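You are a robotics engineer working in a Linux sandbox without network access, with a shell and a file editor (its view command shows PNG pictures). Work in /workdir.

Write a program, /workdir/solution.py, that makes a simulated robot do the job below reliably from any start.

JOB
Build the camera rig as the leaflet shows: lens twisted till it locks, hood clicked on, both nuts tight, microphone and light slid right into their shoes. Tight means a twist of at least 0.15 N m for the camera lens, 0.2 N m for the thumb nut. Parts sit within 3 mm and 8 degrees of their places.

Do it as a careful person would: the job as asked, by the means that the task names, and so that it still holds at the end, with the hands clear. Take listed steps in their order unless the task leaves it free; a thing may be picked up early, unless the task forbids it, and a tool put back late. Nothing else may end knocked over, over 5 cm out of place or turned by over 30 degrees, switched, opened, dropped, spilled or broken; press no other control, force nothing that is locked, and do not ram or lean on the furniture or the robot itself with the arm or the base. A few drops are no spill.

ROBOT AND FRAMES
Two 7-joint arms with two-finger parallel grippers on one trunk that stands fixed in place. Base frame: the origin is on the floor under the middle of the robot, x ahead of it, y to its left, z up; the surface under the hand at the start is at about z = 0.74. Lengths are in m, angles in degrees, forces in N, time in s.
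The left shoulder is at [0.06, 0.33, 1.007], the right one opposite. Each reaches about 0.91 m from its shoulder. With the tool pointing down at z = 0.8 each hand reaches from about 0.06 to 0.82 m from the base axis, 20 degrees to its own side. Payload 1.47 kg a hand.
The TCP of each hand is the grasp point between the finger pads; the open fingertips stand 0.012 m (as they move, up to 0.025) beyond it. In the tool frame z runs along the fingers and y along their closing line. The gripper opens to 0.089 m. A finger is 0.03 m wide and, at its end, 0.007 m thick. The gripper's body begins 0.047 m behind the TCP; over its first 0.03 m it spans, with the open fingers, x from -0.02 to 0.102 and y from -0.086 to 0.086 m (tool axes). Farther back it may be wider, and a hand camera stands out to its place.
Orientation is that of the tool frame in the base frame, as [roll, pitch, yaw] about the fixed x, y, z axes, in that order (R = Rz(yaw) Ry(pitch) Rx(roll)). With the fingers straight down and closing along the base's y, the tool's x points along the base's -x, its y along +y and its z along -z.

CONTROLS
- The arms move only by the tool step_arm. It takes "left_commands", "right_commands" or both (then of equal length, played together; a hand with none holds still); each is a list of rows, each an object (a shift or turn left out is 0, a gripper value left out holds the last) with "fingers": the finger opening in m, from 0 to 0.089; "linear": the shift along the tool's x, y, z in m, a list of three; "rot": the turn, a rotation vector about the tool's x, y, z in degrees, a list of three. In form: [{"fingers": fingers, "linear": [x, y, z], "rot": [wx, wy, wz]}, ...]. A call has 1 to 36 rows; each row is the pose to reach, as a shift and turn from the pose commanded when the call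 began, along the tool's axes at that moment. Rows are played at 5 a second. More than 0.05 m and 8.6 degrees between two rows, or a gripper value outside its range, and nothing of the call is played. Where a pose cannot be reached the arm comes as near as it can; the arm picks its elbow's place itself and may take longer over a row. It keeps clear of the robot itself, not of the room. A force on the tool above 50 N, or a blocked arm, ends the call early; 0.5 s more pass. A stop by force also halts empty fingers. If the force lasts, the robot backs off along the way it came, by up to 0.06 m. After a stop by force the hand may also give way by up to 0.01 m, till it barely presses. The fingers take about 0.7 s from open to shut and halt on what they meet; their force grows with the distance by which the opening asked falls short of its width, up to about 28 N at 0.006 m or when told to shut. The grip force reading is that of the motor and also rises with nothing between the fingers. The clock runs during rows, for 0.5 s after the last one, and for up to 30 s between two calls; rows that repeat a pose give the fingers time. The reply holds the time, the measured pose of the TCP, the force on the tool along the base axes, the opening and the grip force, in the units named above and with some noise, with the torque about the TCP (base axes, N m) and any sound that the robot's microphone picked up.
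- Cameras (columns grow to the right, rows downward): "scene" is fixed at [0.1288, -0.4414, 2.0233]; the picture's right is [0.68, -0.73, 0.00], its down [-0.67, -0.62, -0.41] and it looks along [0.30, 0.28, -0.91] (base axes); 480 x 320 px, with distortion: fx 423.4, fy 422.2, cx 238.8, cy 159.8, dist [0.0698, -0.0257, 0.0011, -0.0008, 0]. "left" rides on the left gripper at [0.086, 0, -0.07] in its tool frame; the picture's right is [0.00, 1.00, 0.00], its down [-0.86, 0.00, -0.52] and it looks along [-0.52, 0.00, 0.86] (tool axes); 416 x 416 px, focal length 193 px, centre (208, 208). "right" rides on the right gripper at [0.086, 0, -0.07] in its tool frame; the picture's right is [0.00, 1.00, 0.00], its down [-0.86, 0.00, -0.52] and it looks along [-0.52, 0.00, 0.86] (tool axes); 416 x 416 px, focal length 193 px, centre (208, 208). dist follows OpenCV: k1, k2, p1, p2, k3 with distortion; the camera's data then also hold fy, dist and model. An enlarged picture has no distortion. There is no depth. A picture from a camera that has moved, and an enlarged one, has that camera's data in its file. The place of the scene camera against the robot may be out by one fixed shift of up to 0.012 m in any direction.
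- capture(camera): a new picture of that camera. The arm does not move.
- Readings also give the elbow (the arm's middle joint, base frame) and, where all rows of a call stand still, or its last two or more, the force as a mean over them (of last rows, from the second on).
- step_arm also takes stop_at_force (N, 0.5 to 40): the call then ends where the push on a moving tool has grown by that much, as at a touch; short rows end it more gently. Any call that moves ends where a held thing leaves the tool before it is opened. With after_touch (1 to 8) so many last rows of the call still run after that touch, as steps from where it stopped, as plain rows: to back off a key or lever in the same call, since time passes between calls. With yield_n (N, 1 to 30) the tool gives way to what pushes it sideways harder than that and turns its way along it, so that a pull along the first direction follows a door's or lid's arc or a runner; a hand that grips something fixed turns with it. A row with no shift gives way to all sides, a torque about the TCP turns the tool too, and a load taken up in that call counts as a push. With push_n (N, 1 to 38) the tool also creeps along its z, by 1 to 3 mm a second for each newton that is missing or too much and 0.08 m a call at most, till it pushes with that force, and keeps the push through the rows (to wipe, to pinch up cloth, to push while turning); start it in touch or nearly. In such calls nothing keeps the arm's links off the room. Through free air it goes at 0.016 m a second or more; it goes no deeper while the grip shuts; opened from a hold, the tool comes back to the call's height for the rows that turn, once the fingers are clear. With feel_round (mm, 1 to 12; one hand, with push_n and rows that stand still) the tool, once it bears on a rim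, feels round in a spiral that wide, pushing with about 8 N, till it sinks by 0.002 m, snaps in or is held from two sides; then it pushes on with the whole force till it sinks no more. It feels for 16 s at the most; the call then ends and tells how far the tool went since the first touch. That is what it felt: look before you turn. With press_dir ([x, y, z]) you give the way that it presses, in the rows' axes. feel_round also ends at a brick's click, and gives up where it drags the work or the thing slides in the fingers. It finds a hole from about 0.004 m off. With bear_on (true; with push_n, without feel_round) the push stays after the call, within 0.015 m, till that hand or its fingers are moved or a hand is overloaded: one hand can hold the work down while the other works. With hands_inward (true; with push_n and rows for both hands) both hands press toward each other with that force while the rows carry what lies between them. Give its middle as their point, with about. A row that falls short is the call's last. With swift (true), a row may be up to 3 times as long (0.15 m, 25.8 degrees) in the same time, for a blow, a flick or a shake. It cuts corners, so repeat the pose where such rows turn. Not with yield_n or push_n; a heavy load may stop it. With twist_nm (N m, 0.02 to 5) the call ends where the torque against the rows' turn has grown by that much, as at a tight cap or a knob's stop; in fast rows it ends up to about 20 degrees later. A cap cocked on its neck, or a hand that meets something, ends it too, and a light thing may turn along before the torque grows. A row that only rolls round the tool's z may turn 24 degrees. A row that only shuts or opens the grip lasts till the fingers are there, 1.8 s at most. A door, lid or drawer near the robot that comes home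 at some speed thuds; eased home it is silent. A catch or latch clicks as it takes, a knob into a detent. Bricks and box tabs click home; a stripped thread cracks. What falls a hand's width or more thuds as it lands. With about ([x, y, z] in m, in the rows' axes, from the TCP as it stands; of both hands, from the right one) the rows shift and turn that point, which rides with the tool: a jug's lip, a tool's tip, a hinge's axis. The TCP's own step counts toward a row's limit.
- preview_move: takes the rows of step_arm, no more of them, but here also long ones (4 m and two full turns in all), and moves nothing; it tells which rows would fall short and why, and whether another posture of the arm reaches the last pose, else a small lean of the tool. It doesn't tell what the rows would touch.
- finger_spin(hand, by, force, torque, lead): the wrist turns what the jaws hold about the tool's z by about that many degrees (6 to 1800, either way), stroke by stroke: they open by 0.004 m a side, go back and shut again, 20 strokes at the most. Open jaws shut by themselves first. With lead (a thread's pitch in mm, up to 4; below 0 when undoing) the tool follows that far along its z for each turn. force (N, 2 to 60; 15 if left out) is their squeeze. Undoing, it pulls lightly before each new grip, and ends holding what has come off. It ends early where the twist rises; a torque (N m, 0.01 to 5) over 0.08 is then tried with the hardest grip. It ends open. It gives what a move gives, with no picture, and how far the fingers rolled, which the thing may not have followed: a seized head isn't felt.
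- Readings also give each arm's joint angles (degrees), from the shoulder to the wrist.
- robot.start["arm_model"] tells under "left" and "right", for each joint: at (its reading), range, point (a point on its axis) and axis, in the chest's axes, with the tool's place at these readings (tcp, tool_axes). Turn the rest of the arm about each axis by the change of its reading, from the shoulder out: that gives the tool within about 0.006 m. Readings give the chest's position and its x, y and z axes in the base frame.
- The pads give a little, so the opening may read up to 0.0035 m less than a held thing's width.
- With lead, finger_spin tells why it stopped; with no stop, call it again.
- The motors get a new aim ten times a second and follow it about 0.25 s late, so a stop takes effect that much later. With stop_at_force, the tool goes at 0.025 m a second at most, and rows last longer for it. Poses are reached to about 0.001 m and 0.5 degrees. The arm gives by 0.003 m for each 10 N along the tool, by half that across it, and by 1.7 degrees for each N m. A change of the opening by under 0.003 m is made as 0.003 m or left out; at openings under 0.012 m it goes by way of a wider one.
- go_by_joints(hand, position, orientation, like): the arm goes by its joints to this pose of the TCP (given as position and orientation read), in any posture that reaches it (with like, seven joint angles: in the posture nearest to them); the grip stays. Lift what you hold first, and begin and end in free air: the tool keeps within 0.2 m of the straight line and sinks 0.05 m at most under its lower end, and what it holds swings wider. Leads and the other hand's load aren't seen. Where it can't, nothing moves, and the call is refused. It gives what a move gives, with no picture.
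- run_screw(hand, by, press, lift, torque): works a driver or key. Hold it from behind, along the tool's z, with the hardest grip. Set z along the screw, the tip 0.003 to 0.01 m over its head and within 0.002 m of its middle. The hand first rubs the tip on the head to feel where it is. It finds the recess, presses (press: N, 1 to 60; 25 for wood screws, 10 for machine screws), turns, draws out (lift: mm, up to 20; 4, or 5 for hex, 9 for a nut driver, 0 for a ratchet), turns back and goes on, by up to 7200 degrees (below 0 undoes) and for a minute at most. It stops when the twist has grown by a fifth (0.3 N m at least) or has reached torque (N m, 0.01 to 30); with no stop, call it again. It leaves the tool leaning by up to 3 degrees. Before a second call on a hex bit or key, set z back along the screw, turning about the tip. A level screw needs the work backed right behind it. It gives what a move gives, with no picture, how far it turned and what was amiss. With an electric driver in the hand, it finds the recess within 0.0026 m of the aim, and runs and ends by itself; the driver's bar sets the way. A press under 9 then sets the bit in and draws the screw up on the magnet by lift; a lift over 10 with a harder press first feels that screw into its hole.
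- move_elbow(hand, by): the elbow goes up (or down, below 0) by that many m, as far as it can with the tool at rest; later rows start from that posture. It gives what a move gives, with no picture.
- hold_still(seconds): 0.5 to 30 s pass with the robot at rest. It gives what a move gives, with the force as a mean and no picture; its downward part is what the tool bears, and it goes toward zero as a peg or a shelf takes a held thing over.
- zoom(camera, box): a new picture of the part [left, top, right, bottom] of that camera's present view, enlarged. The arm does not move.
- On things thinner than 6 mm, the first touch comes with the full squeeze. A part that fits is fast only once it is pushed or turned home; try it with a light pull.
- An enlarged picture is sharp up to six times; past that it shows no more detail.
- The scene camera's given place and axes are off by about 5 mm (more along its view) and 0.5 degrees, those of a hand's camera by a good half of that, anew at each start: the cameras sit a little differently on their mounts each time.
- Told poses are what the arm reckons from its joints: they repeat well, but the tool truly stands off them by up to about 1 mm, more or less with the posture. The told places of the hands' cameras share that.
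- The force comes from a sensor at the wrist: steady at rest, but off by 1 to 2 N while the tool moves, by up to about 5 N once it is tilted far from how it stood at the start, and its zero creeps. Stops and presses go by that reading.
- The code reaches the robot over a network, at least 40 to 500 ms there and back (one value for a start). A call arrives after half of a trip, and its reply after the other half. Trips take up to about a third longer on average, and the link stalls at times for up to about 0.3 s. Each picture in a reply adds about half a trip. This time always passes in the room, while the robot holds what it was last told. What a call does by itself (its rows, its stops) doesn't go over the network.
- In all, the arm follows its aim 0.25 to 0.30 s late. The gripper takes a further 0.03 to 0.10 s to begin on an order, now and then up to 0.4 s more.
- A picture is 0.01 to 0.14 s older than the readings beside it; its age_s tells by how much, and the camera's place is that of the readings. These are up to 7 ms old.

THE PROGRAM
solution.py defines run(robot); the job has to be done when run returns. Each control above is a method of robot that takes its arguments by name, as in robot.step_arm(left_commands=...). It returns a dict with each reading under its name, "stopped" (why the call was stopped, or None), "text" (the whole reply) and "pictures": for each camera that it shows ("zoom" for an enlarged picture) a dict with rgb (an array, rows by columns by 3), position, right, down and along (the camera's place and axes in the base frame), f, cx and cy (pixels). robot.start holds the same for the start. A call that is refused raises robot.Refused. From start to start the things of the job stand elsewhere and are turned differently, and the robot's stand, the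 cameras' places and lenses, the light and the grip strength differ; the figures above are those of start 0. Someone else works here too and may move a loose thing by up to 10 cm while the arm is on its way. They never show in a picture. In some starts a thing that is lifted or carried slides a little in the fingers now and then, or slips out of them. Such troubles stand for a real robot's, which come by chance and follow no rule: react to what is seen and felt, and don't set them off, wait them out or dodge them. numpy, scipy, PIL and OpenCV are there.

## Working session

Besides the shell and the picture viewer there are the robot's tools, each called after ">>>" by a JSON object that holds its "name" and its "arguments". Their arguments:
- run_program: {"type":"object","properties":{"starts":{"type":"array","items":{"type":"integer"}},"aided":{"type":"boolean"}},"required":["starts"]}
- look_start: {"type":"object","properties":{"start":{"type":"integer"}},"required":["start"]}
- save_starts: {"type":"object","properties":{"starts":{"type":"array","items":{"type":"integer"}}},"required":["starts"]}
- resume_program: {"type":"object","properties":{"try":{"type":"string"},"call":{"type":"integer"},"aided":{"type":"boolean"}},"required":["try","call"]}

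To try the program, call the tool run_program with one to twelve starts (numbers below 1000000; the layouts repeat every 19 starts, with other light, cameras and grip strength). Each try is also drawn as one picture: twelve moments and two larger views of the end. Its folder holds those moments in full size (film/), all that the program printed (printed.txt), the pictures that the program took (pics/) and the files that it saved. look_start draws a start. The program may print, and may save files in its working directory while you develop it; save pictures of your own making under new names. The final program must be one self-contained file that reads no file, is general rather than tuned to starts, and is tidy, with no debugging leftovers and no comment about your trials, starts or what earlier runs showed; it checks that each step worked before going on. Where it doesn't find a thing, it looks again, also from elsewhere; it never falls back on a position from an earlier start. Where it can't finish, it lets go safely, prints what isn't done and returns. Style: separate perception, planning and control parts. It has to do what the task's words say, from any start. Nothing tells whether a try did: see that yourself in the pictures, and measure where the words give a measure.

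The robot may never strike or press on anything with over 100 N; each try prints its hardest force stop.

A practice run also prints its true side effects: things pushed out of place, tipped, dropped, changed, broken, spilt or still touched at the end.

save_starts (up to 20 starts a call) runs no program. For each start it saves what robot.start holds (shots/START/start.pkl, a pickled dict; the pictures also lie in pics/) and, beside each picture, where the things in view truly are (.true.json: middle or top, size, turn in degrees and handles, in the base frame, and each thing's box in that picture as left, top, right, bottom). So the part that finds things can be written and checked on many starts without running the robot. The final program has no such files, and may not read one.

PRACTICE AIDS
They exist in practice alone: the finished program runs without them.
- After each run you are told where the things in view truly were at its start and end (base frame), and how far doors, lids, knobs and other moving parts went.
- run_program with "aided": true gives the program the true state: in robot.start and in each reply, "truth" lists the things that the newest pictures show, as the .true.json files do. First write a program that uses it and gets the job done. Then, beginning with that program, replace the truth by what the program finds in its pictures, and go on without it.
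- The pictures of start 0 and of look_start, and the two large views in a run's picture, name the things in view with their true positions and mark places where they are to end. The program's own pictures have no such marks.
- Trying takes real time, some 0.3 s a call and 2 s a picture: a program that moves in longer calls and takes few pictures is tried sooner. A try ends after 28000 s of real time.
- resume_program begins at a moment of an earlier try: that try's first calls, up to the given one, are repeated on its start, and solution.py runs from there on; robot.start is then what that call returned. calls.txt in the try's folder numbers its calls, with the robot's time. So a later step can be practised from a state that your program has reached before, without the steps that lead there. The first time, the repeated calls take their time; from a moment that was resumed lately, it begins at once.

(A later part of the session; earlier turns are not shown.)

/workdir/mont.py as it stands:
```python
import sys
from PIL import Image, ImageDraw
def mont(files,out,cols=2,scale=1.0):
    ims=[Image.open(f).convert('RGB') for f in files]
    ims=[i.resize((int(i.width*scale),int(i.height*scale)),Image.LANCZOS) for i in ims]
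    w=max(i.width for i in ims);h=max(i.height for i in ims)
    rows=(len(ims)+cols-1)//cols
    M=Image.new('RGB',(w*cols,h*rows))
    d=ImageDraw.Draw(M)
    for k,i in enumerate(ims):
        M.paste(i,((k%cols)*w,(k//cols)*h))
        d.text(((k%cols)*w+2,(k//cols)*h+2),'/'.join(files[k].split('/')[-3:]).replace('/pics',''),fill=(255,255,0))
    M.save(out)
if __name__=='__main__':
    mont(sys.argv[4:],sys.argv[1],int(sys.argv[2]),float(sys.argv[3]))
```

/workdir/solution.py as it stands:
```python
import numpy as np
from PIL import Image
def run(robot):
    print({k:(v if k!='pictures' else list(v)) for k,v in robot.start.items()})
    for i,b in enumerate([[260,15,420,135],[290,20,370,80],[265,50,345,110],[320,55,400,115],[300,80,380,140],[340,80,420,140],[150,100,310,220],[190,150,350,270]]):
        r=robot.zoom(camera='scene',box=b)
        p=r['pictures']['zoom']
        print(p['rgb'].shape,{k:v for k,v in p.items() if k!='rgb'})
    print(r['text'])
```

View /workdir/pics/m.png

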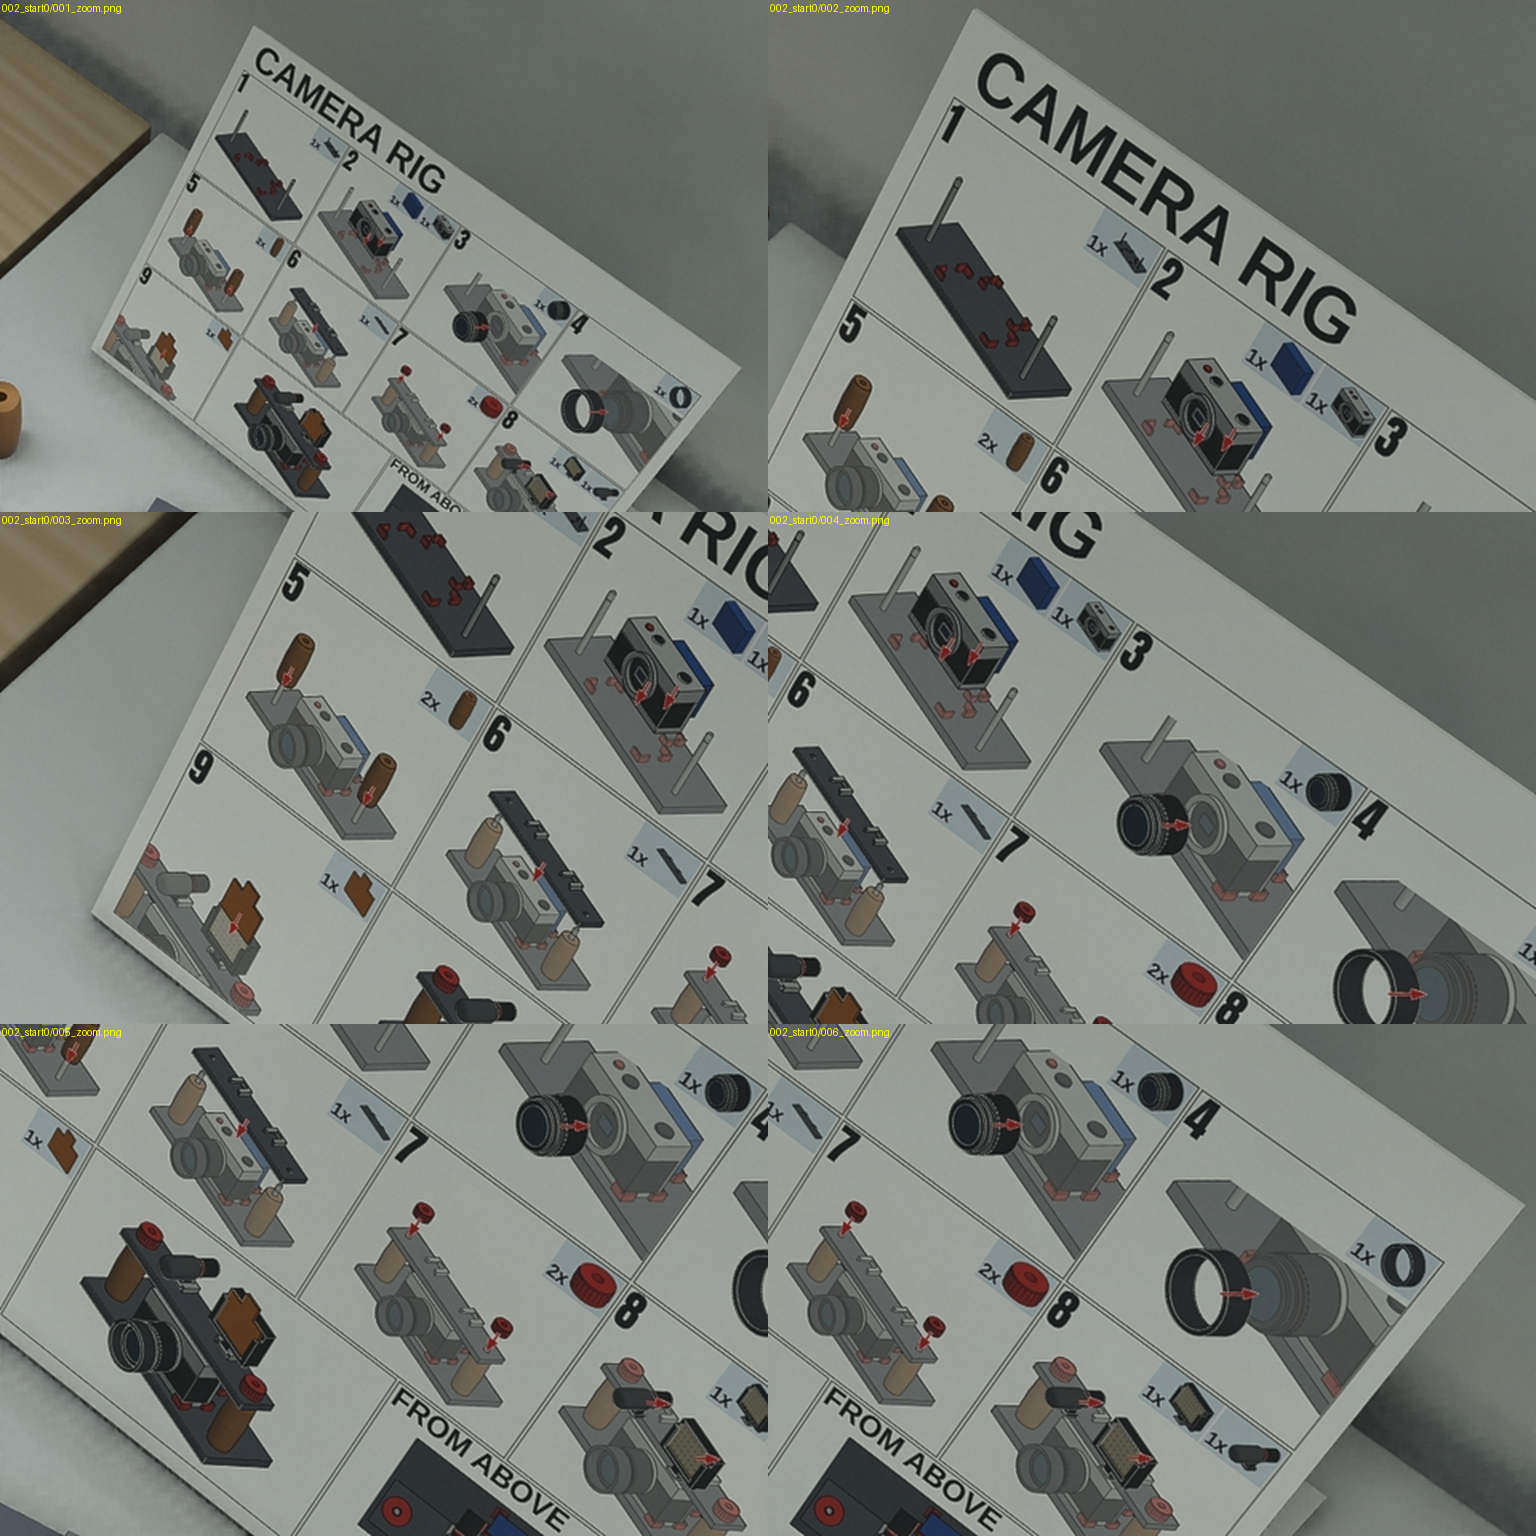

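```bash
cd /workdir; python3 mont.py pics/m.png 4 0.85 $(for i in $(seq 0 18); do echo shots/$i/pics/000_scene.png; done); python3 - <<'EOF'
import json,glob
for s in range(19):
    T={}
    for c in ['scene','left','right']:
        for t in json.load(open(f'shots/{s}/pics/000_{c}.true.json'))['things']:
            T[(t['name'],tuple(t['centre']))]=t
    print(s,'; '.join(f"{t['name'].split()[-1]} {t['centre'][0]:.2f},{t['centre'][1]:.2f},{t['centre'][2]:.3f} {t['yaw']:.0f}" for k,t in sorted(T.items())))
EOF
```

```text
0 filter 0.60,-0.40,0.774 -74; pack 0.45,-0.42,0.765 166; lens 0.43,-0.19,0.764 -81; block 0.60,-0.40,0.749 -74; sail 0.46,-0.56,0.784 -90; sail 0.46,-0.51,0.784 -90; hood 0.40,-0.28,0.751 -34; base 0.57,-0.14,0.793 -99; microphone 0.43,0.05,0.758 -16; nut 0.50,0.06,0.747 124; nut 0.58,0.09,0.747 -43; bar 0.73,-0.22,0.762 -79; camera 0.40,-0.08,0.765 -86; light 0.49,-0.34,0.770 -176; grip 0.35,0.12,0.777 -145; grip 0.69,0.04,0.777 -29
1 filter 0.63,-0.34,0.774 -105; pack 0.51,-0.09,0.765 -20; lens 0.42,-0.13,0.764 -87; sail 0.46,-0.46,0.784 -90; hood 0.42,-0.38,0.751 104; base 0.62,-0.11,0.793 -90; microphone 0.41,0.10,0.758 -40; nut 0.53,0.13,0.747 -3; nut 0.56,0.06,0.747 11; bar 0.74,-0.05,0.762 -96; camera 0.45,0.00,0.765 -175; light 0.56,-0.29,0.770 88; grip 0.42,0.18,0.777 -57; grip 0.60,0.11,0.777 0
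2 filter 0.58,-0.25,0.774 -98; pack 0.48,-0.16,0.765 2; lens 0.40,-0.02,0.764 0; block 0.58,-0.25,0.749 -98; sail 0.46,-0.41,0.784 -90; sail 0.46,-0.36,0.784 -90; hood 0.38,-0.23,0.751 44; base 0.60,-0.03,0.793 88; microphone 0.37,0.24,0.758 6; nut 0.54,0.18,0.747 -97; nut 0.60,0.15,0.747 -100; bar 0.75,-0.10,0.762 -91; camera 0.42,0.07,0.765 -174; light 0.50,-0.21,0.770 17; grip 0.35,0.15,0.777 114; grip 0.46,0.16,0.777 64
3 filter 0.67,-0.34,0.774 -114; pack 0.36,-0.10,0.765 98; lens 0.44,-0.15,0.764 -6; block 0.67,-0.34,0.749 -114; sail 0.46,-0.51,0.784 -90; sail 0.46,-0.46,0.784 -90; hood 0.42,-0.27,0.751 27; base 0.63,-0.10,0.793 -89; microphone 0.42,0.10,0.758 -31; nut 0.51,0.15,0.747 156; nut 0.56,0.09,0.747 -96; bar 0.75,-0.09,0.762 -92; camera 0.43,-0.03,0.765 -86; light 0.53,-0.32,0.770 -65; grip 0.52,-0.17,0.777 -87; grip 0.52,-0.06,0.777 -128
4 filter 0.62,-0.33,0.774 -88; pack 0.75,-0.33,0.765 -171; lens 0.48,-0.13,0.764 -102; block 0.61,-0.33,0.749 -88; sail 0.46,-0.51,0.784 -90; sail 0.46,-0.46,0.784 -90; hood 0.41,-0.24,0.751 -88; base 0.62,-0.13,0.793 -87; microphone 0.39,0.10,0.758 55; nut 0.51,0.06,0.747 -25; nut 0.53,0.11,0.747 -175; bar 0.75,-0.14,0.762 -86; camera 0.43,-0.02,0.765 -95; light 0.50,-0.36,0.770 155; grip 0.61,0.09,0.777 129; grip 0.73,0.02,0.777 18
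5 filter 0.70,-0.30,0.774 -111; pack 0.83,-0.33,0.765 -103; lens 0.55,-0.14,0.764 -92; block 0.70,-0.30,0.749 -111; sail 0.56,-0.51,0.784 -90; sail 0.56,-0.46,0.784 -90; hood 0.52,-0.26,0.751 164; base 0.71,-0.07,0.793 -87; microphone 0.50,0.10,0.758 -43; nut 0.58,0.19,0.747 171; nut 0.58,0.08,0.747 48; bar 0.83,-0.11,0.762 -93; camera 0.52,-0.03,0.765 -98; light 0.59,-0.33,0.770 14; grip 0.61,-0.13,0.777 6; grip 0.62,-0.02,0.777 92
6 filter 0.70,-0.32,0.774 -102; pack 0.41,-0.23,0.765 -108; lens 0.49,-0.08,0.764 -87; sail 0.51,-0.41,0.784 -90; hood 0.56,-0.17,0.751 -38; base 0.68,-0.04,0.793 -92; microphone 0.43,0.18,0.758 -78; nut 0.54,0.15,0.747 52; nut 0.68,0.18,0.747 -78; bar 0.80,-0.03,0.762 -95; camera 0.51,0.04,0.765 153; light 0.58,-0.30,0.770 -65; grip 0.58,-0.06,0.777 115; grip 0.78,0.13,0.777 -165
7 filter 0.56,-0.32,0.774 -58; pack 0.52,-0.12,0.765 146; lens 0.44,-0.14,0.764 157; block 0.56,-0.32,0.749 -58; sail 0.46,-0.46,0.784 -90; hood 0.39,-0.35,0.751 59; base 0.64,-0.12,0.793 -90; microphone 0.40,0.09,0.758 97; nut 0.50,0.15,0.747 -71; nut 0.52,0.05,0.747 87; bar 0.74,-0.01,0.762 -92; camera 0.40,-0.02,0.765 -117; light 0.48,-0.32,0.770 -80; grip 0.40,0.14,0.777 -146; grip 0.57,0.11,0.777 152
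8 filter 0.68,-0.37,0.774 -121; pack 0.44,-0.34,0.765 -45; lens 0.49,-0.14,0.764 -159; sail 0.46,-0.51,0.784 -90; sail 0.46,-0.46,0.784 -90; hood 0.41,-0.22,0.751 -83; mast 0.62,-0.47,0.813 -90; base 0.62,-0.10,0.793 -95; microphone 0.40,0.06,0.758 85; nut 0.47,0.14,0.747 -91; nut 0.50,0.06,0.747 -144; bar 0.74,-0.08,0.762 -91; camera 0.44,-0.02,0.765 -4; light 0.52,-0.38,0.770 97; grip 0.56,0.17,0.777 -131; grip 0.66,0.11,0.777 -86
9 filter 0.63,-0.47,0.774 -81; pack 0.40,-0.43,0.765 20; lens 0.45,-0.27,0.764 10; sail 0.46,-0.61,0.784 -90; sail 0.46,-0.56,0.784 -90; hood 0.37,-0.32,0.751 10; mast 0.62,-0.56,0.813 -90; base 0.62,-0.23,0.793 88; microphone 0.36,0.03,0.758 -158; nut 0.48,0.05,0.747 65; nut 0.56,-0.01,0.747 -56; bar 0.73,-0.15,0.762 -90; camera 0.45,-0.10,0.765 -11; light 0.55,-0.41,0.770 165; grip 0.42,-0.02,0.777 97; grip 0.66,-0.04,0.777 -57
10 filter 0.63,-0.31,0.774 -76; pack 0.71,-0.30,0.765 -64; lens 0.47,-0.14,0.764 -113; sail 0.46,-0.46,0.784 -90; sail 0.46,-0.41,0.784 -90; hood 0.40,-0.24,0.751 74; mast 0.62,-0.41,0.813 -90; base 0.62,-0.06,0.793 -90; microphone 0.43,0.19,0.758 5; nut 0.50,0.04,0.747 -13; nut 0.50,0.11,0.747 -119; bar 0.74,-0.04,0.762 -82; camera 0.41,0.03,0.765 -69; light 0.53,-0.24,0.770 -84; grip 0.60,0.13,0.777 130; grip 0.72,0.17,0.777 81
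11 filter 0.69,-0.46,0.774 -126; pack 0.78,-0.42,0.765 -21; lens 0.45,-0.23,0.764 115; block 0.69,-0.46,0.749 -126; sail 0.51,-0.61,0.784 -90; sail 0.51,-0.56,0.784 -90; hood 0.49,-0.33,0.751 168; base 0.68,-0.22,0.793 -91; microphone 0.46,0.01,0.758 138; nut 0.63,0.01,0.747 86; nut 0.69,0.02,0.747 -115; bar 0.79,-0.21,0.762 -95; camera 0.48,-0.11,0.765 -77; light 0.48,-0.42,0.770 -148; grip 0.55,-0.23,0.777 12; grip 0.57,-0.13,0.777 -20
12 filter 0.58,-0.21,0.774 -66; pack 0.45,-0.28,0.765 -175; lens 0.43,-0.05,0.764 -110; block 0.58,-0.21,0.749 -66; sail 0.46,-0.36,0.784 -90; hood 0.37,-0.18,0.751 -75; mast 0.62,-0.36,0.813 -90; base 0.58,-0.01,0.793 -81; microphone 0.41,0.25,0.758 97; nut 0.59,0.26,0.747 93; nut 0.61,0.21,0.747 113; bar 0.72,0.12,0.762 -88; camera 0.43,0.07,0.765 -86; light 0.49,-0.21,0.770 -52; grip 0.36,0.13,0.777 81; grip 0.55,0.21,0.777 87
13 filter 0.73,-0.36,0.774 -79; pack 0.77,-0.24,0.765 104; lens 0.53,-0.12,0.764 50; sail 0.51,-0.51,0.784 -90; sail 0.51,-0.46,0.784 -90; hood 0.44,-0.21,0.751 11; base 0.67,-0.11,0.793 -90; microphone 0.49,0.08,0.758 -75; nut 0.60,0.13,0.747 96; nut 0.66,0.06,0.747 -2; bar 0.79,-0.05,0.762 -87; camera 0.44,-0.02,0.765 -91; light 0.56,-0.28,0.770 -52; grip 0.57,0.02,0.777 -65; grip 0.71,0.13,0.777 78
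14 filter 0.73,-0.33,0.774 -115; pack 0.40,-0.29,0.765 38; lens 0.36,-0.14,0.764 -96; sail 0.46,-0.51,0.784 -90; sail 0.46,-0.46,0.784 -90; hood 0.50,-0.13,0.751 -86; mast 0.62,-0.47,0.813 -90; base 0.62,-0.10,0.793 -93; microphone 0.37,0.10,0.758 8; nut 0.47,0.16,0.747 -123; nut 0.59,0.07,0.747 123; bar 0.74,-0.14,0.762 -98; camera 0.41,-0.02,0.765 -145; light 0.48,-0.31,0.770 61; grip 0.47,0.08,0.777 89; grip 0.71,0.10,0.777 124
15 filter 0.58,-0.32,0.774 -102; pack 0.56,-0.44,0.765 -69; lens 0.40,-0.13,0.764 -98; block 0.58,-0.32,0.749 -102; sail 0.46,-0.51,0.784 -90; sail 0.46,-0.46,0.784 -90; hood 0.41,-0.33,0.751 -151; base 0.62,-0.11,0.793 -91; microphone 0.41,0.09,0.758 -83; nut 0.54,0.10,0.747 -8; nut 0.59,0.15,0.747 -163; bar 0.74,-0.07,0.762 -96; camera 0.43,-0.02,0.765 -47; light 0.49,-0.28,0.770 -107; grip 0.41,0.16,0.777 176; grip 0.61,0.08,0.777 -108
16 filter 0.73,-0.37,0.774 -97; pack 0.43,-0.42,0.765 104; lens 0.39,-0.21,0.764 -73; sail 0.46,-0.61,0.784 -90; sail 0.46,-0.56,0.784 -90; hood 0.42,-0.32,0.751 -78; mast 0.62,-0.56,0.813 -90; base 0.61,-0.20,0.793 83; microphone 0.39,0.04,0.758 -29; nut 0.47,-0.20,0.747 -163; nut 0.53,-0.00,0.747 43; bar 0.73,-0.18,0.762 -91; camera 0.42,-0.11,0.765 -90; light 0.51,-0.43,0.770 -48; grip 0.60,-0.02,0.777 144; grip 0.74,-0.01,0.777 -70
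17 filter 0.64,-0.31,0.774 -77; pack 0.45,-0.35,0.765 -57; lens 0.40,-0.13,0.764 -90; sail 0.46,-0.46,0.784 -90; hood 0.41,-0.24,0.751 -6; base 0.61,-0.08,0.793 -80; microphone 0.46,0.13,0.758 43; nut 0.47,0.03,0.747 180; nut 0.55,0.15,0.747 -129; bar 0.75,-0.12,0.762 -95; camera 0.46,-0.04,0.765 -9; light 0.53,-0.36,0.770 -42; grip 0.35,0.03,0.777 -87; grip 0.65,0.13,0.777 -97
18 filter 0.77,-0.24,0.774 -76; pack 0.47,-0.26,0.765 46; lens 0.43,0.05,0.764 153; sail 0.51,-0.41,0.784 -90; hood 0.54,-0.11,0.751 -69; base 0.68,-0.04,0.793 -84; microphone 0.47,0.17,0.758 56; nut 0.57,0.14,0.747 71; nut 0.69,0.19,0.747 80; bar 0.79,0.03,0.762 -90; camera 0.53,0.03,0.765 -104; light 0.55,-0.31,0.770 63; grip 0.66,-0.21,0.777 -153; grip 0.76,0.20,0.777 77
```

View /workdir/pics/m.png

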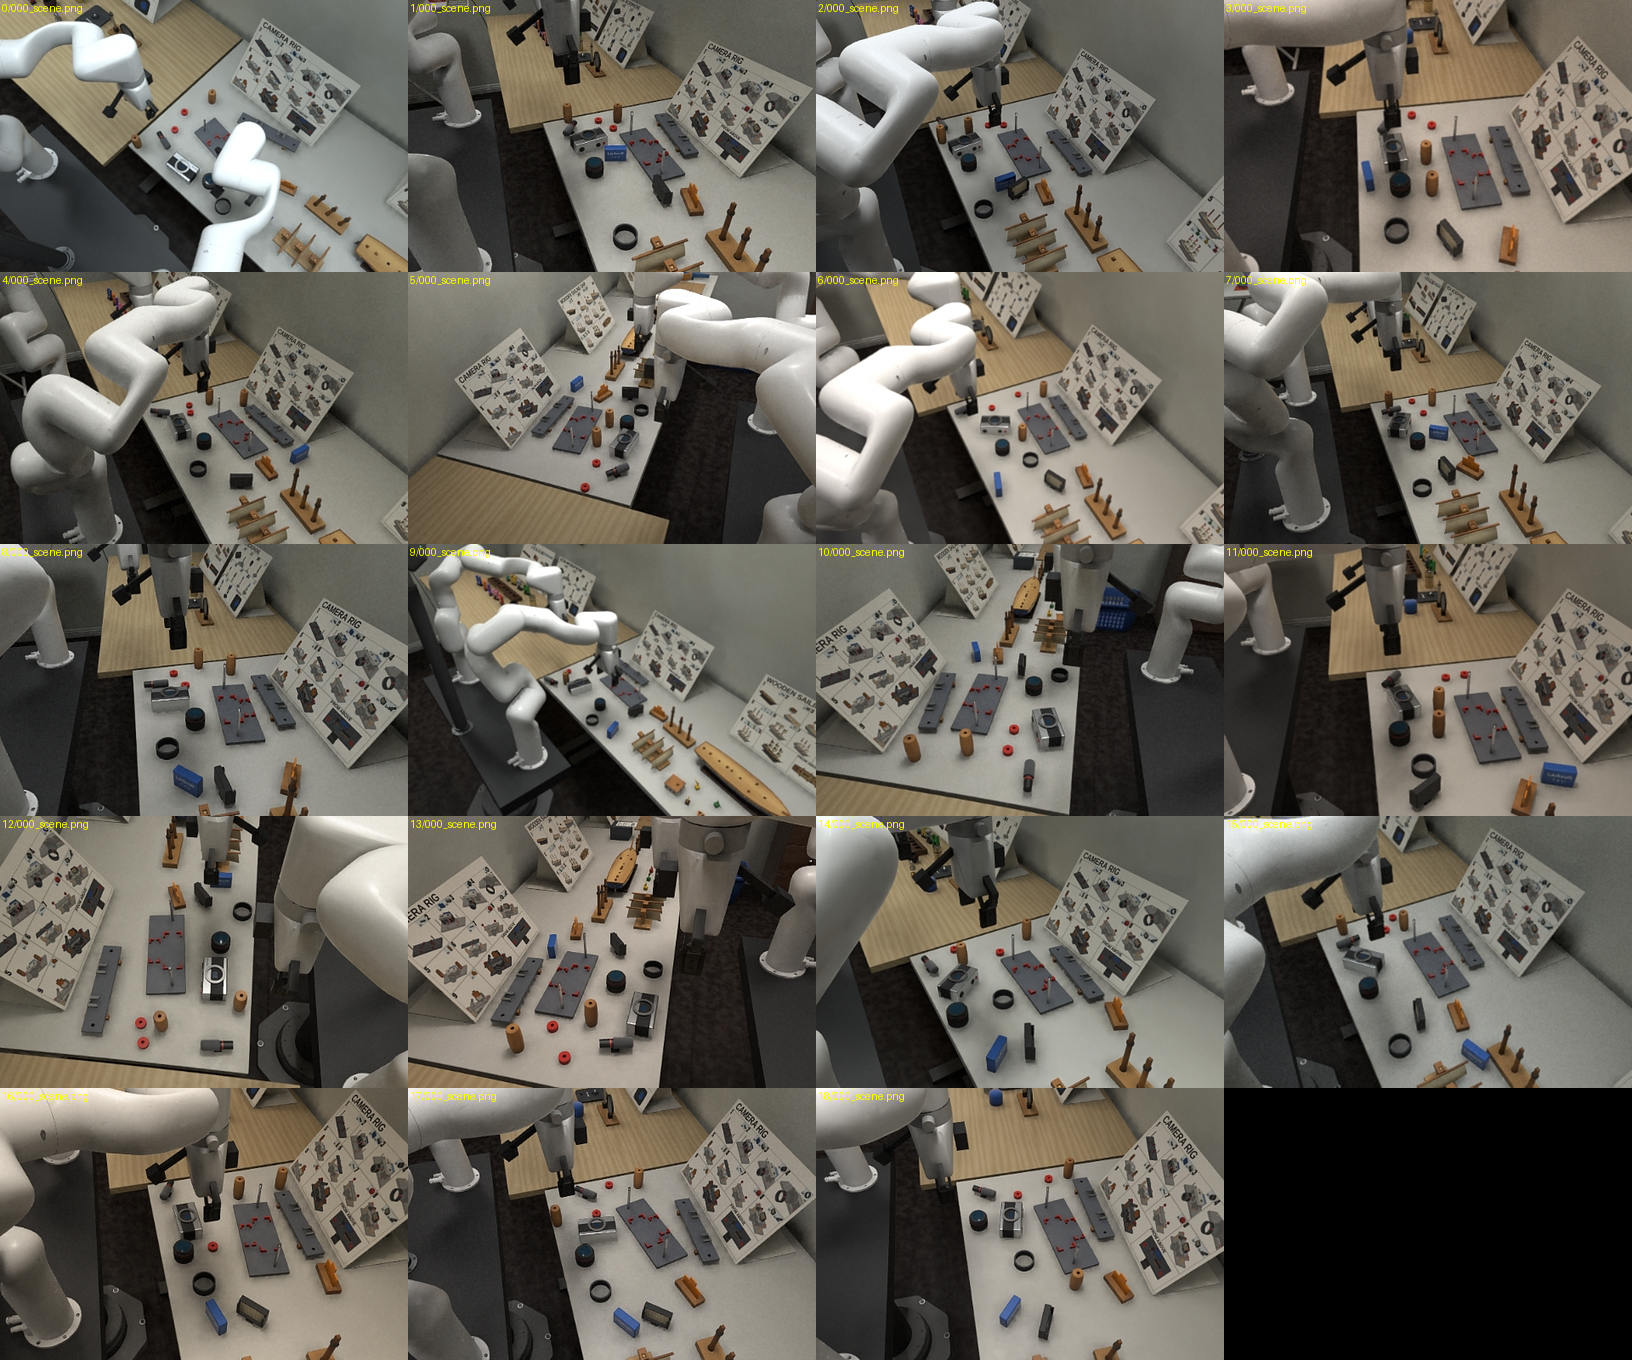

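```bash
mkdir -p /workdir/dev; cd /workdir; cat > dev/x0.py <<'EOF'
import time, pickle
import numpy as np
from scipy.spatial.transform import Rotation as Rot
def Rz(a): return Rot.from_euler('z',a,degrees=True).as_matrix()
def Ry(a): return Rot.from_euler('y',a,degrees=True).as_matrix()
def Rx(a): return Rot.from_euler('x',a,degrees=True).as_matrix()
DOWN=np.diag([-1.,1,-1])
CAMP=np.array([0.086,0,-0.07]); CAMA=np.array([-0.515,0,0.857])
class X:
    def __init__(s,robot):
        s.r=robot; s.last=robot.start
    def pose(s,h):
        return np.array(s.last[h+'_position']),Rot.from_euler('xyz',s.last[h+'_orientation'],degrees=True).as_matrix()
    def move(s,h,p,R,f=None,v=0.04,w=8,**kw):
        while True:
            p0,R0=s.pose(h)
            d=R0.T@(np.array(p)-p0); rv=Rot.from_matrix(R0.T@R).as_rotvec(degrees=True)
            n=max(1,int(np.ceil(max(np.linalg.norm(d)/v,np.linalg.norm(rv)/w))))
            rows=[dict(linear=list(d*k/n),rot=list(rv*k/n)) for k in range(1,min(n,34)+1)]
            rows.append(dict(rows[-1]))
            if f is not None:
                for r in rows: r['fingers']=f
            t=time.time()
            s.last=s.r.step_arm(**{h+'_commands':rows},**kw)
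            if n<=34 or s.last['stopped']: break
        p1,R1=s.pose(h)
        print('move',h,np.round(p,4),'err',np.round((p1-p)*1000,1),np.round(Rot.from_matrix(R1@R.T).as_rotvec(degrees=True),2),s.last['stopped'],list(s.last.get('pictures',{})),s.last[h+'_joint angles'],'%.2f'%(time.time()-t))
        return s.last
    def look(s,h,pt,R,dist):
        p=np.array(pt)-R@(CAMP+CAMA*dist)
        return s.move(h,p,R)
    def zoom(s,h,pt,size):
        p,R=s.pose(h)
        c=R.T@(np.array(pt)-p)-CAMP
        z=c@CAMA; u=208+193*c[1]/z; v=208+193*(c@np.array([-0.857,0,-0.515]))/z
        r=max(35,193*size/z/2)
        u=np.clip(u,r,416-r);v=np.clip(v,r,416-r)
        return s.r.zoom(camera=h,box=[int(u-r),int(v-r),int(u+r),int(v+r)])['pictures']['zoom']
    def truth(s,name):
        return [t for t in s.r.start['truth'] if t['name']==name]
EOF
cat dev/x0.py > solution.py; cat >> solution.py <<'EOF'
def run(robot):
    x=X(robot)
    r=x.move('left',[0.35,0.35,1.08],DOWN)
    print(r['text'])
    # leaflet
    R=Ry(-20)@DOWN
    r=x.move('right',[0.62,-0.12,1.15],R)
    print(r['text'])
    robot.capture(camera='right')
    for v in (110,170,230):
        for u in (90,150,210,270):
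            robot.zoom(camera='right',box=[u-5,v-5,u+65,v+65])
EOF
```

```text
(no output)
```

>>> {"name": "run_program", "arguments": {"starts": [0], "aided": true}}

```text
start 0: the program ran to its end; ended at 8 s after 15 calls; force stops 0; side effects: none; picture: runs/003_start0/film.png
truly, at the start (base frame, m): rig base middle [0.572, -0.14, 0.793], turned -99.0 degrees; video camera middle [0.4, -0.078, 0.765], turned -86.0 degrees; battery pack middle [0.446, -0.419, 0.765], turned 166.0 degrees; top bar middle [0.732, -0.218, 0.762], turned -79.0 degrees; wooden grip middle [0.694, 0.041, 0.777], turned -29.0 degrees; wooden grip middle [0.355, 0.119, 0.777], turned -145.0 degrees; shotgun microphone middle [0.431, 0.054, 0.758], turned -16.0 degrees; video light middle [0.49, -0.338, 0.77], turned -176.0 degrees; amber filter middle [0.605, -0.397, 0.774], turned -74.0 degrees; camera lens middle [0.429, -0.186, 0.764], turned -81.0 degrees; lens hood middle [0.396, -0.28, 0.751], turned -34.0 degrees; thumb nut middle [0.58, 0.087, 0.747], turned -43.0 degrees; thumb nut middle [0.497, 0.06, 0.747], turned 124.0 degrees; large sail middle [0.455, -0.508, 0.784], turned -90.0 degrees; filter block middle [0.604, -0.397, 0.749], turned -74.0 degrees; large sail middle [0.455, -0.563, 0.784], turned -90.0 degrees
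truly, at the end (base frame, m): rig base middle [0.572, -0.14, 0.793], turned -99.0 degrees; video camera middle [0.4, -0.078, 0.765], turned -86.0 degrees; battery pack middle [0.446, -0.419, 0.765], turned 166.0 degrees; top bar middle [0.732, -0.218, 0.762], turned -79.0 degrees; wooden grip middle [0.694, 0.041, 0.777], turned -29.0 degrees; wooden grip middle [0.355, 0.119, 0.777], turned -145.0 degrees; shotgun microphone middle [0.431, 0.054, 0.758], turned -16.0 degrees; video light middle [0.49, -0.338, 0.77], turned -176.0 degrees; amber filter middle [0.605, -0.397, 0.774], turned -74.0 degrees; camera lens middle [0.429, -0.186, 0.764], turned -81.0 degrees; lens hood middle [0.396, -0.28, 0.751], turned -34.0 degrees; thumb nut middle [0.58, 0.087, 0.747], turned -43.0 degrees; thumb nut middle [0.497, 0.06, 0.747], turned 124.0 degrees; rig leaflet middle [0.901, -0.167, 0.873], turned -92.0 degrees; bar rest middle [0.732, -0.218, 0.747], turned -79.0 degrees; pop filter middle [0.67, 0.505, 0.802], turned -90.0 degrees
move left [0.35 0.35 1.08] err [-0.5 -0.4  0.2] [-0.   0.1  0.1] None [] [27.0, -40.0, -20.7, 130.1, -13.1, 88.2, -168.6] 1.48
t: 2.5
left_position: [0.3495, 0.3496, 1.0802]
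left_orientation: [-180.0, -0.1, -179.9]
left_force: [-0.2, -0.4, 0.1]
left_ft_torque: [0.05, -0.02, 0.0]
left_finger_gap: 0.0888
left_gripper_force: 0.1
left_joint angles: [27.0, -40.0, -20.7, 130.1, -13.1, 88.2, -168.6]
left_elbow: [-0.066, 0.4152, 1.2628]
right_position: [0.4255, -0.2918, 1.0492]
right_orientation: [-180.0, -0.1, 180.0]
right_force: [-0.1, -0.4, 0.3]
right_ft_torque: [0.05, -0.01, 0.0]
right_finger_gap: 0.0888
right_gripper_force: 0.0
right_joint angles: [62.5, -32.7, -43.7, 123.8, -22.2, 81.8, -153.0]
right_elbow: [0.034, -0.4589, 1.2741]
left joints allow a turn about the tool's z of: [80.0, -360.0]
chest position: [0.0001, 0.0, 1.007]
chest axes: [[1.0, 0.0001, 0.0], [-0.0001, 1.0, 0.0], [0.0, 0.0, 1.0]]
move right [ 0.62 -0.12  1.15] err [-0.1  0.3 -0.4] [0.19 0.1  0.07] None [] [65.5, 14.9, -50.8, 80.5, 6.1, 70.8, -163.5] 1.39
t: 4.9
left_position: [0.3494, 0.35, 1.0801]
left_orientation: [-180.0, -0.1, -179.9]
left_force: [0.0, -0.1, -0.1]
left_ft_torque: [0.02, 0.01, 0.0]
left_finger_gap: 0.0888
left_gripper_force: 0.0
left_joint angles: [27.0, -40.0, -20.7, 130.1, -13.1, 88.3, -168.6]
left_elbow: [-0.066, 0.4152, 1.2628]
right_position: [0.6199, -0.1197, 1.1496]
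right_orientation: [179.8, 19.9, 180.0]
right_force: [-0.4, 0.4, -0.3]
right_ft_torque: [-0.06, -0.08, -0.02]
right_finger_gap: 0.0888
right_gripper_force: 0.1
right_joint angles: [65.5, 14.9, -50.8, 80.5, 6.1, 70.8, -163.5]
right_elbow: [0.1421, -0.2491, 1.282]
right joints allow a turn about the tool's z of: [360.0, -10.0]
chest position: [0.0001, 0.0, 1.007]
chest axes: [[1.0, 0.0001, 0.0], [-0.0001, 1.0, 0.0], [0.0, 0.0, 1.0]]
```

```bash
cd /workdir; ls runs/003_start0/pics/ | grep png | tr '\n' ' '; python3 mont.py pics/m.png 4 1.0 runs/003_start0/pics/*_zoom.png runs/003_start0/pics/00[1-9]_right.png
```

```text
000_left.png 000_right.png 000_scene.png 003_right.png 005_zoom.png 006_zoom.png 007_zoom.png 008_zoom.png 009_zoom.png 010_zoom.png 011_zoom.png 012_zoom.png 013_zoom.png 014_zoom.png 015_zoom.png 016_zoom.png 
```

View /workdir/pics/m.png

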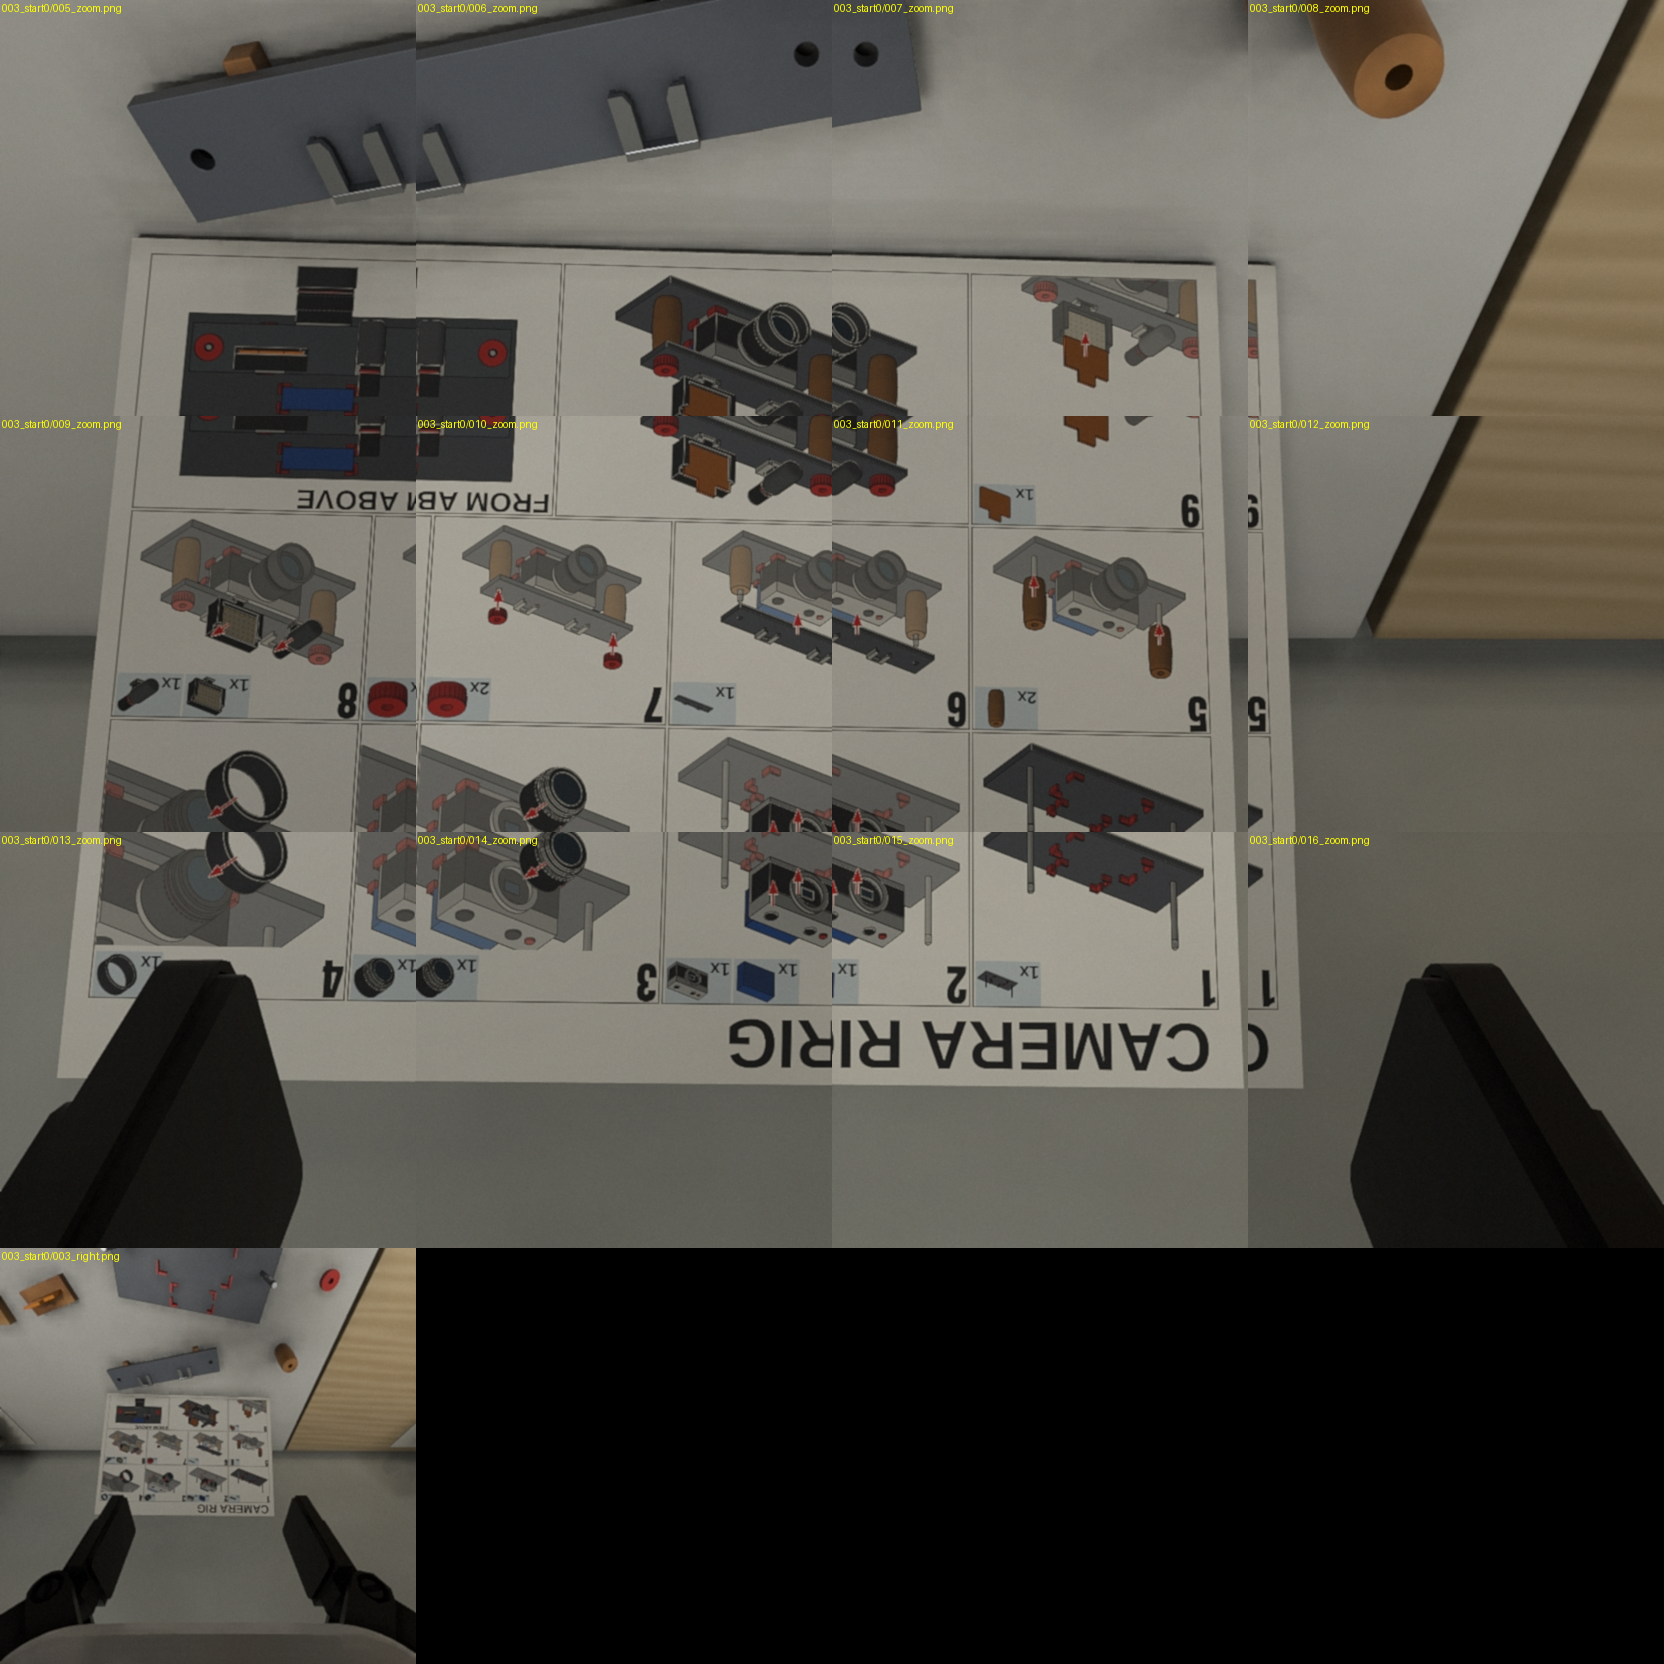

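```bash
cd /workdir; cat dev/x0.py > solution.py; cat >> solution.py <<'EOF'
def run(robot):
    x=X(robot)
    shots=[]
    def shot(tag,h,pt,size):
        p=x.zoom(h,pt,size); p=dict(p); p['tag']=tag; p['tool']=x.pose(h); shots.append(p)
    r=x.move('left',[0.35,0.35,1.08],DOWN)
    R=Ry(-10)@DOWN
    x.move('right',[0.70,-0.2,1.0],R)
    robot.capture(camera='right')
    for y in (-0.32,-0.22,-0.12,-0.02):
        shot('leaf','right',[0.835,y,0.79],0.11)
    for y in (-0.32,-0.22,-0.12,-0.02):
        shot('leaf','right',[0.885,y,0.855],0.11)
    for y in (-0.32,-0.22,-0.12,-0.02):
        shot('leaf','right',[0.935,y,0.92],0.11)
    names={'rig base':[0.572,-0.14,0.76],'camera':[0.4,-0.078,0.77],'battery':[0.446,-0.419,0.765],'bar':[0.732,-0.218,0.762],'grip':[0.694,0.041,0.777],'mic':[0.431,0.054,0.758],'light':[0.49,-0.338,0.77],'filter':[0.605,-0.397,0.774],'lens':[0.429,-0.186,0.764],'hood':[0.396,-0.28,0.751],'nut':[0.497,0.06,0.747]}
    sizes={'rig base':0.3,'camera':0.15,'bar':0.28,'nut':0.06}
    for yaw in (0,-90,-180):
      for tilt in (0,):
        R=Rz(yaw)@Ry(tilt)@DOWN
        for n,pt in names.items():
            x.look('right',pt,R,0.27)
            shot(n,'right',pt,sizes.get(n,0.11))
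    pickle.dump(shots,open('shots.pkl','wb'))
EOF
```

```text
(no output)
```

>>> {"name": "run_program", "arguments": {"starts": [0], "aided": true}}

```text
start 0: the program ran to its end; ended at 96 s after 81 calls; force stops 0; side effects: none; picture: runs/004_start0/film.png
truly, at the start (base frame, m): rig base middle [0.572, -0.14, 0.793], turned -99.0 degrees; video camera middle [0.4, -0.078, 0.765], turned -86.0 degrees; battery pack middle [0.446, -0.419, 0.765], turned 166.0 degrees; top bar middle [0.732, -0.218, 0.762], turned -79.0 degrees; wooden grip middle [0.694, 0.041, 0.777], turned -29.0 degrees; wooden grip middle [0.355, 0.119, 0.777], turned -145.0 degrees; shotgun microphone middle [0.431, 0.054, 0.758], turned -16.0 degrees; video light middle [0.49, -0.338, 0.77], turned -176.0 degrees; amber filter middle [0.605, -0.397, 0.774], turned -74.0 degrees; camera lens middle [0.429, -0.186, 0.764], turned -81.0 degrees; lens hood middle [0.396, -0.28, 0.751], turned -34.0 degrees; thumb nut middle [0.58, 0.087, 0.747], turned -43.0 degrees; thumb nut middle [0.497, 0.06, 0.747], turned 124.0 degrees; large sail middle [0.455, -0.508, 0.784], turned -90.0 degrees; filter block middle [0.604, -0.397, 0.749], turned -74.0 degrees; large sail middle [0.455, -0.563, 0.784], turned -90.0 degrees
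truly, at the end (base frame, m): rig base middle [0.572, -0.14, 0.793], turned -99.0 degrees; video camera middle [0.4, -0.078, 0.765], turned -86.0 degrees; battery pack middle [0.446, -0.419, 0.765], turned 166.0 degrees; top bar middle [0.732, -0.218, 0.762], turned -79.0 degrees; wooden grip middle [0.694, 0.041, 0.777], turned -29.0 degrees; wooden grip middle [0.355, 0.119, 0.777], turned -145.0 degrees; shotgun microphone middle [0.431, 0.054, 0.758], turned -16.0 degrees; video light middle [0.49, -0.338, 0.77], turned -176.0 degrees; amber filter middle [0.605, -0.397, 0.774], turned -74.0 degrees; camera lens middle [0.429, -0.186, 0.764], turned -81.0 degrees; lens hood middle [0.396, -0.28, 0.751], turned -34.0 degrees; thumb nut middle [0.58, 0.087, 0.747], turned -43.0 degrees; thumb nut middle [0.497, 0.06, 0.747], turned 124.0 degrees; bar rest middle [0.732, -0.218, 0.747], turned -79.0 degrees; rig leaflet middle [0.901, -0.167, 0.873], turned -92.0 degrees; pop filter middle [0.67, 0.505, 0.802], turned -90.0 degrees
1 0.4 0.3] None [] [172.2, -72.5, -95.9, 39.2, -74.0, 100.1, -58.4] 1.27
move right [0.694  0.0941 0.9384] err [  30.6 -224.4  -14.3] [-0.1 -0.   0.3] None [] [175.7, -72.3, -96.3, 38.1, -74.1, 100.0, -56.1] 0.71
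move right [0.431  0.107  0.9194] err [ 1.2 -1.2  1.1] [ 0.1  0.  -0. ] None [] [174.3, -70.3, -84.3, 90.9, -70.2, 95.0, -3.0] 1.73
move right [ 0.49   -0.285   0.9314] err [-0.9 -0.2 -1.8] [0.2 0.1 0. ] None [] [110.7, -81.9, -67.7, 121.9, -70.7, 103.9, -33.4] 1.30
move right [ 0.605  -0.344   0.9354] err [ 0.6 -0.   0.5] [-0.   0.1  0.1] None [] [121.1, -78.7, -73.8, 95.9, -76.6, 104.7, -49.7] 0.78
move right [ 0.429  -0.1329  0.9254] err [ 0.1  0.5 -0.8] [-0.2 -0.1  0.1] None [] [128.8, -77.0, -69.4, 125.3, -67.5, 98.8, -11.9] 1.33
move right [ 0.396  -0.227   0.9124] err [-0.7  0.6 -0.5] [ 0.2 -0.5 -0.3] None [] [109.0, -84.9, -64.5, 139.1, -67.4, 102.0, -18.0] 0.83
move right [0.497  0.1131 0.9084] err [ 0.   0.1 -0.7] [ 0.   0.1 -0. ] None [] [68.7, 36.8, -32.5, 80.9, 20.3, 68.2, -56.2] 2.28
move right [ 0.625  -0.14    0.9214] err [ 1.  -0.2  0.2] [ 0.2  0.3 -0.1] None [] [57.5, 38.1, -53.2, 86.9, 31.7, 71.2, -0.2] 1.86
move right [ 0.4531 -0.078   0.9314] err [-1.  -0.3 -1.1] [ 0.  -0.2  0.1] None [] [105.8, 5.2, -74.5, 121.5, 5.8, 57.1, 28.2] 1.01
move right [ 0.499  -0.419   0.9264] err [ 0.8 -0.4  1.7] [-0.3  0.1  0.1] None [] [80.4, -28.0, -83.7, 123.6, -31.7, 63.7, 12.7] 1.49
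move right [ 0.785  -0.218   0.9234] err [-29.2 -20.6   0.2] [ 0.1  0.  -0. ] None [] [175.9, -67.1, -128.5, 27.9, -46.2, 94.3, 17.4] 1.62
move right [0.747  0.041  0.9384] err [   6.6 -256.6  -14.4] [ 0.2 -0.2  0. ] None [] [176.1, -70.7, -110.7, 26.6, -63.1, 98.1, 21.2] 1.01
move right [0.484  0.054  0.9194] err [ 0.5  0.6 -1. ] [-0.  -0.3 -0.1] None [] [166.6, -58.4, -94.9, 92.2, -58.7, 84.7, 76.1] 1.53
move right [ 0.543  -0.338   0.9314] err [-0.5 -0.8  1.2] [-0.1 -0.  -0. ] None [] [106.7, -64.5, -78.6, 112.2, -62.3, 90.2, 41.6] 2.36
move right [ 0.658  -0.397   0.9354] err [-0.   1.4 -0.8] [-0.1  0.2  0. ] None [] [124.8, -65.3, -90.3, 81.1, -65.5, 93.7, 26.5] 1.35
move right [ 0.482  -0.186   0.9254] err [0. 0. 0.] [-0.1  0.1  0. ] None [] [118.8, -61.1, -76.9, 120.9, -58.7, 85.7, 61.8] 1.22
move right [ 0.4491 -0.28    0.9124] err [ 0.2 -0.2 -0.2] [ 0.3 -0.3  0. ] None [] [98.8, -67.7, -71.2, 132.6, -61.2, 87.5, 54.5] 0.88
move right [0.55   0.06   0.9084] err [-0.7  0.1 -0.2] [-0.   0.2 -0. ] None [] [174.8, -62.5, -100.7, 76.1, -60.6, 87.3, 67.6] 1.21
```

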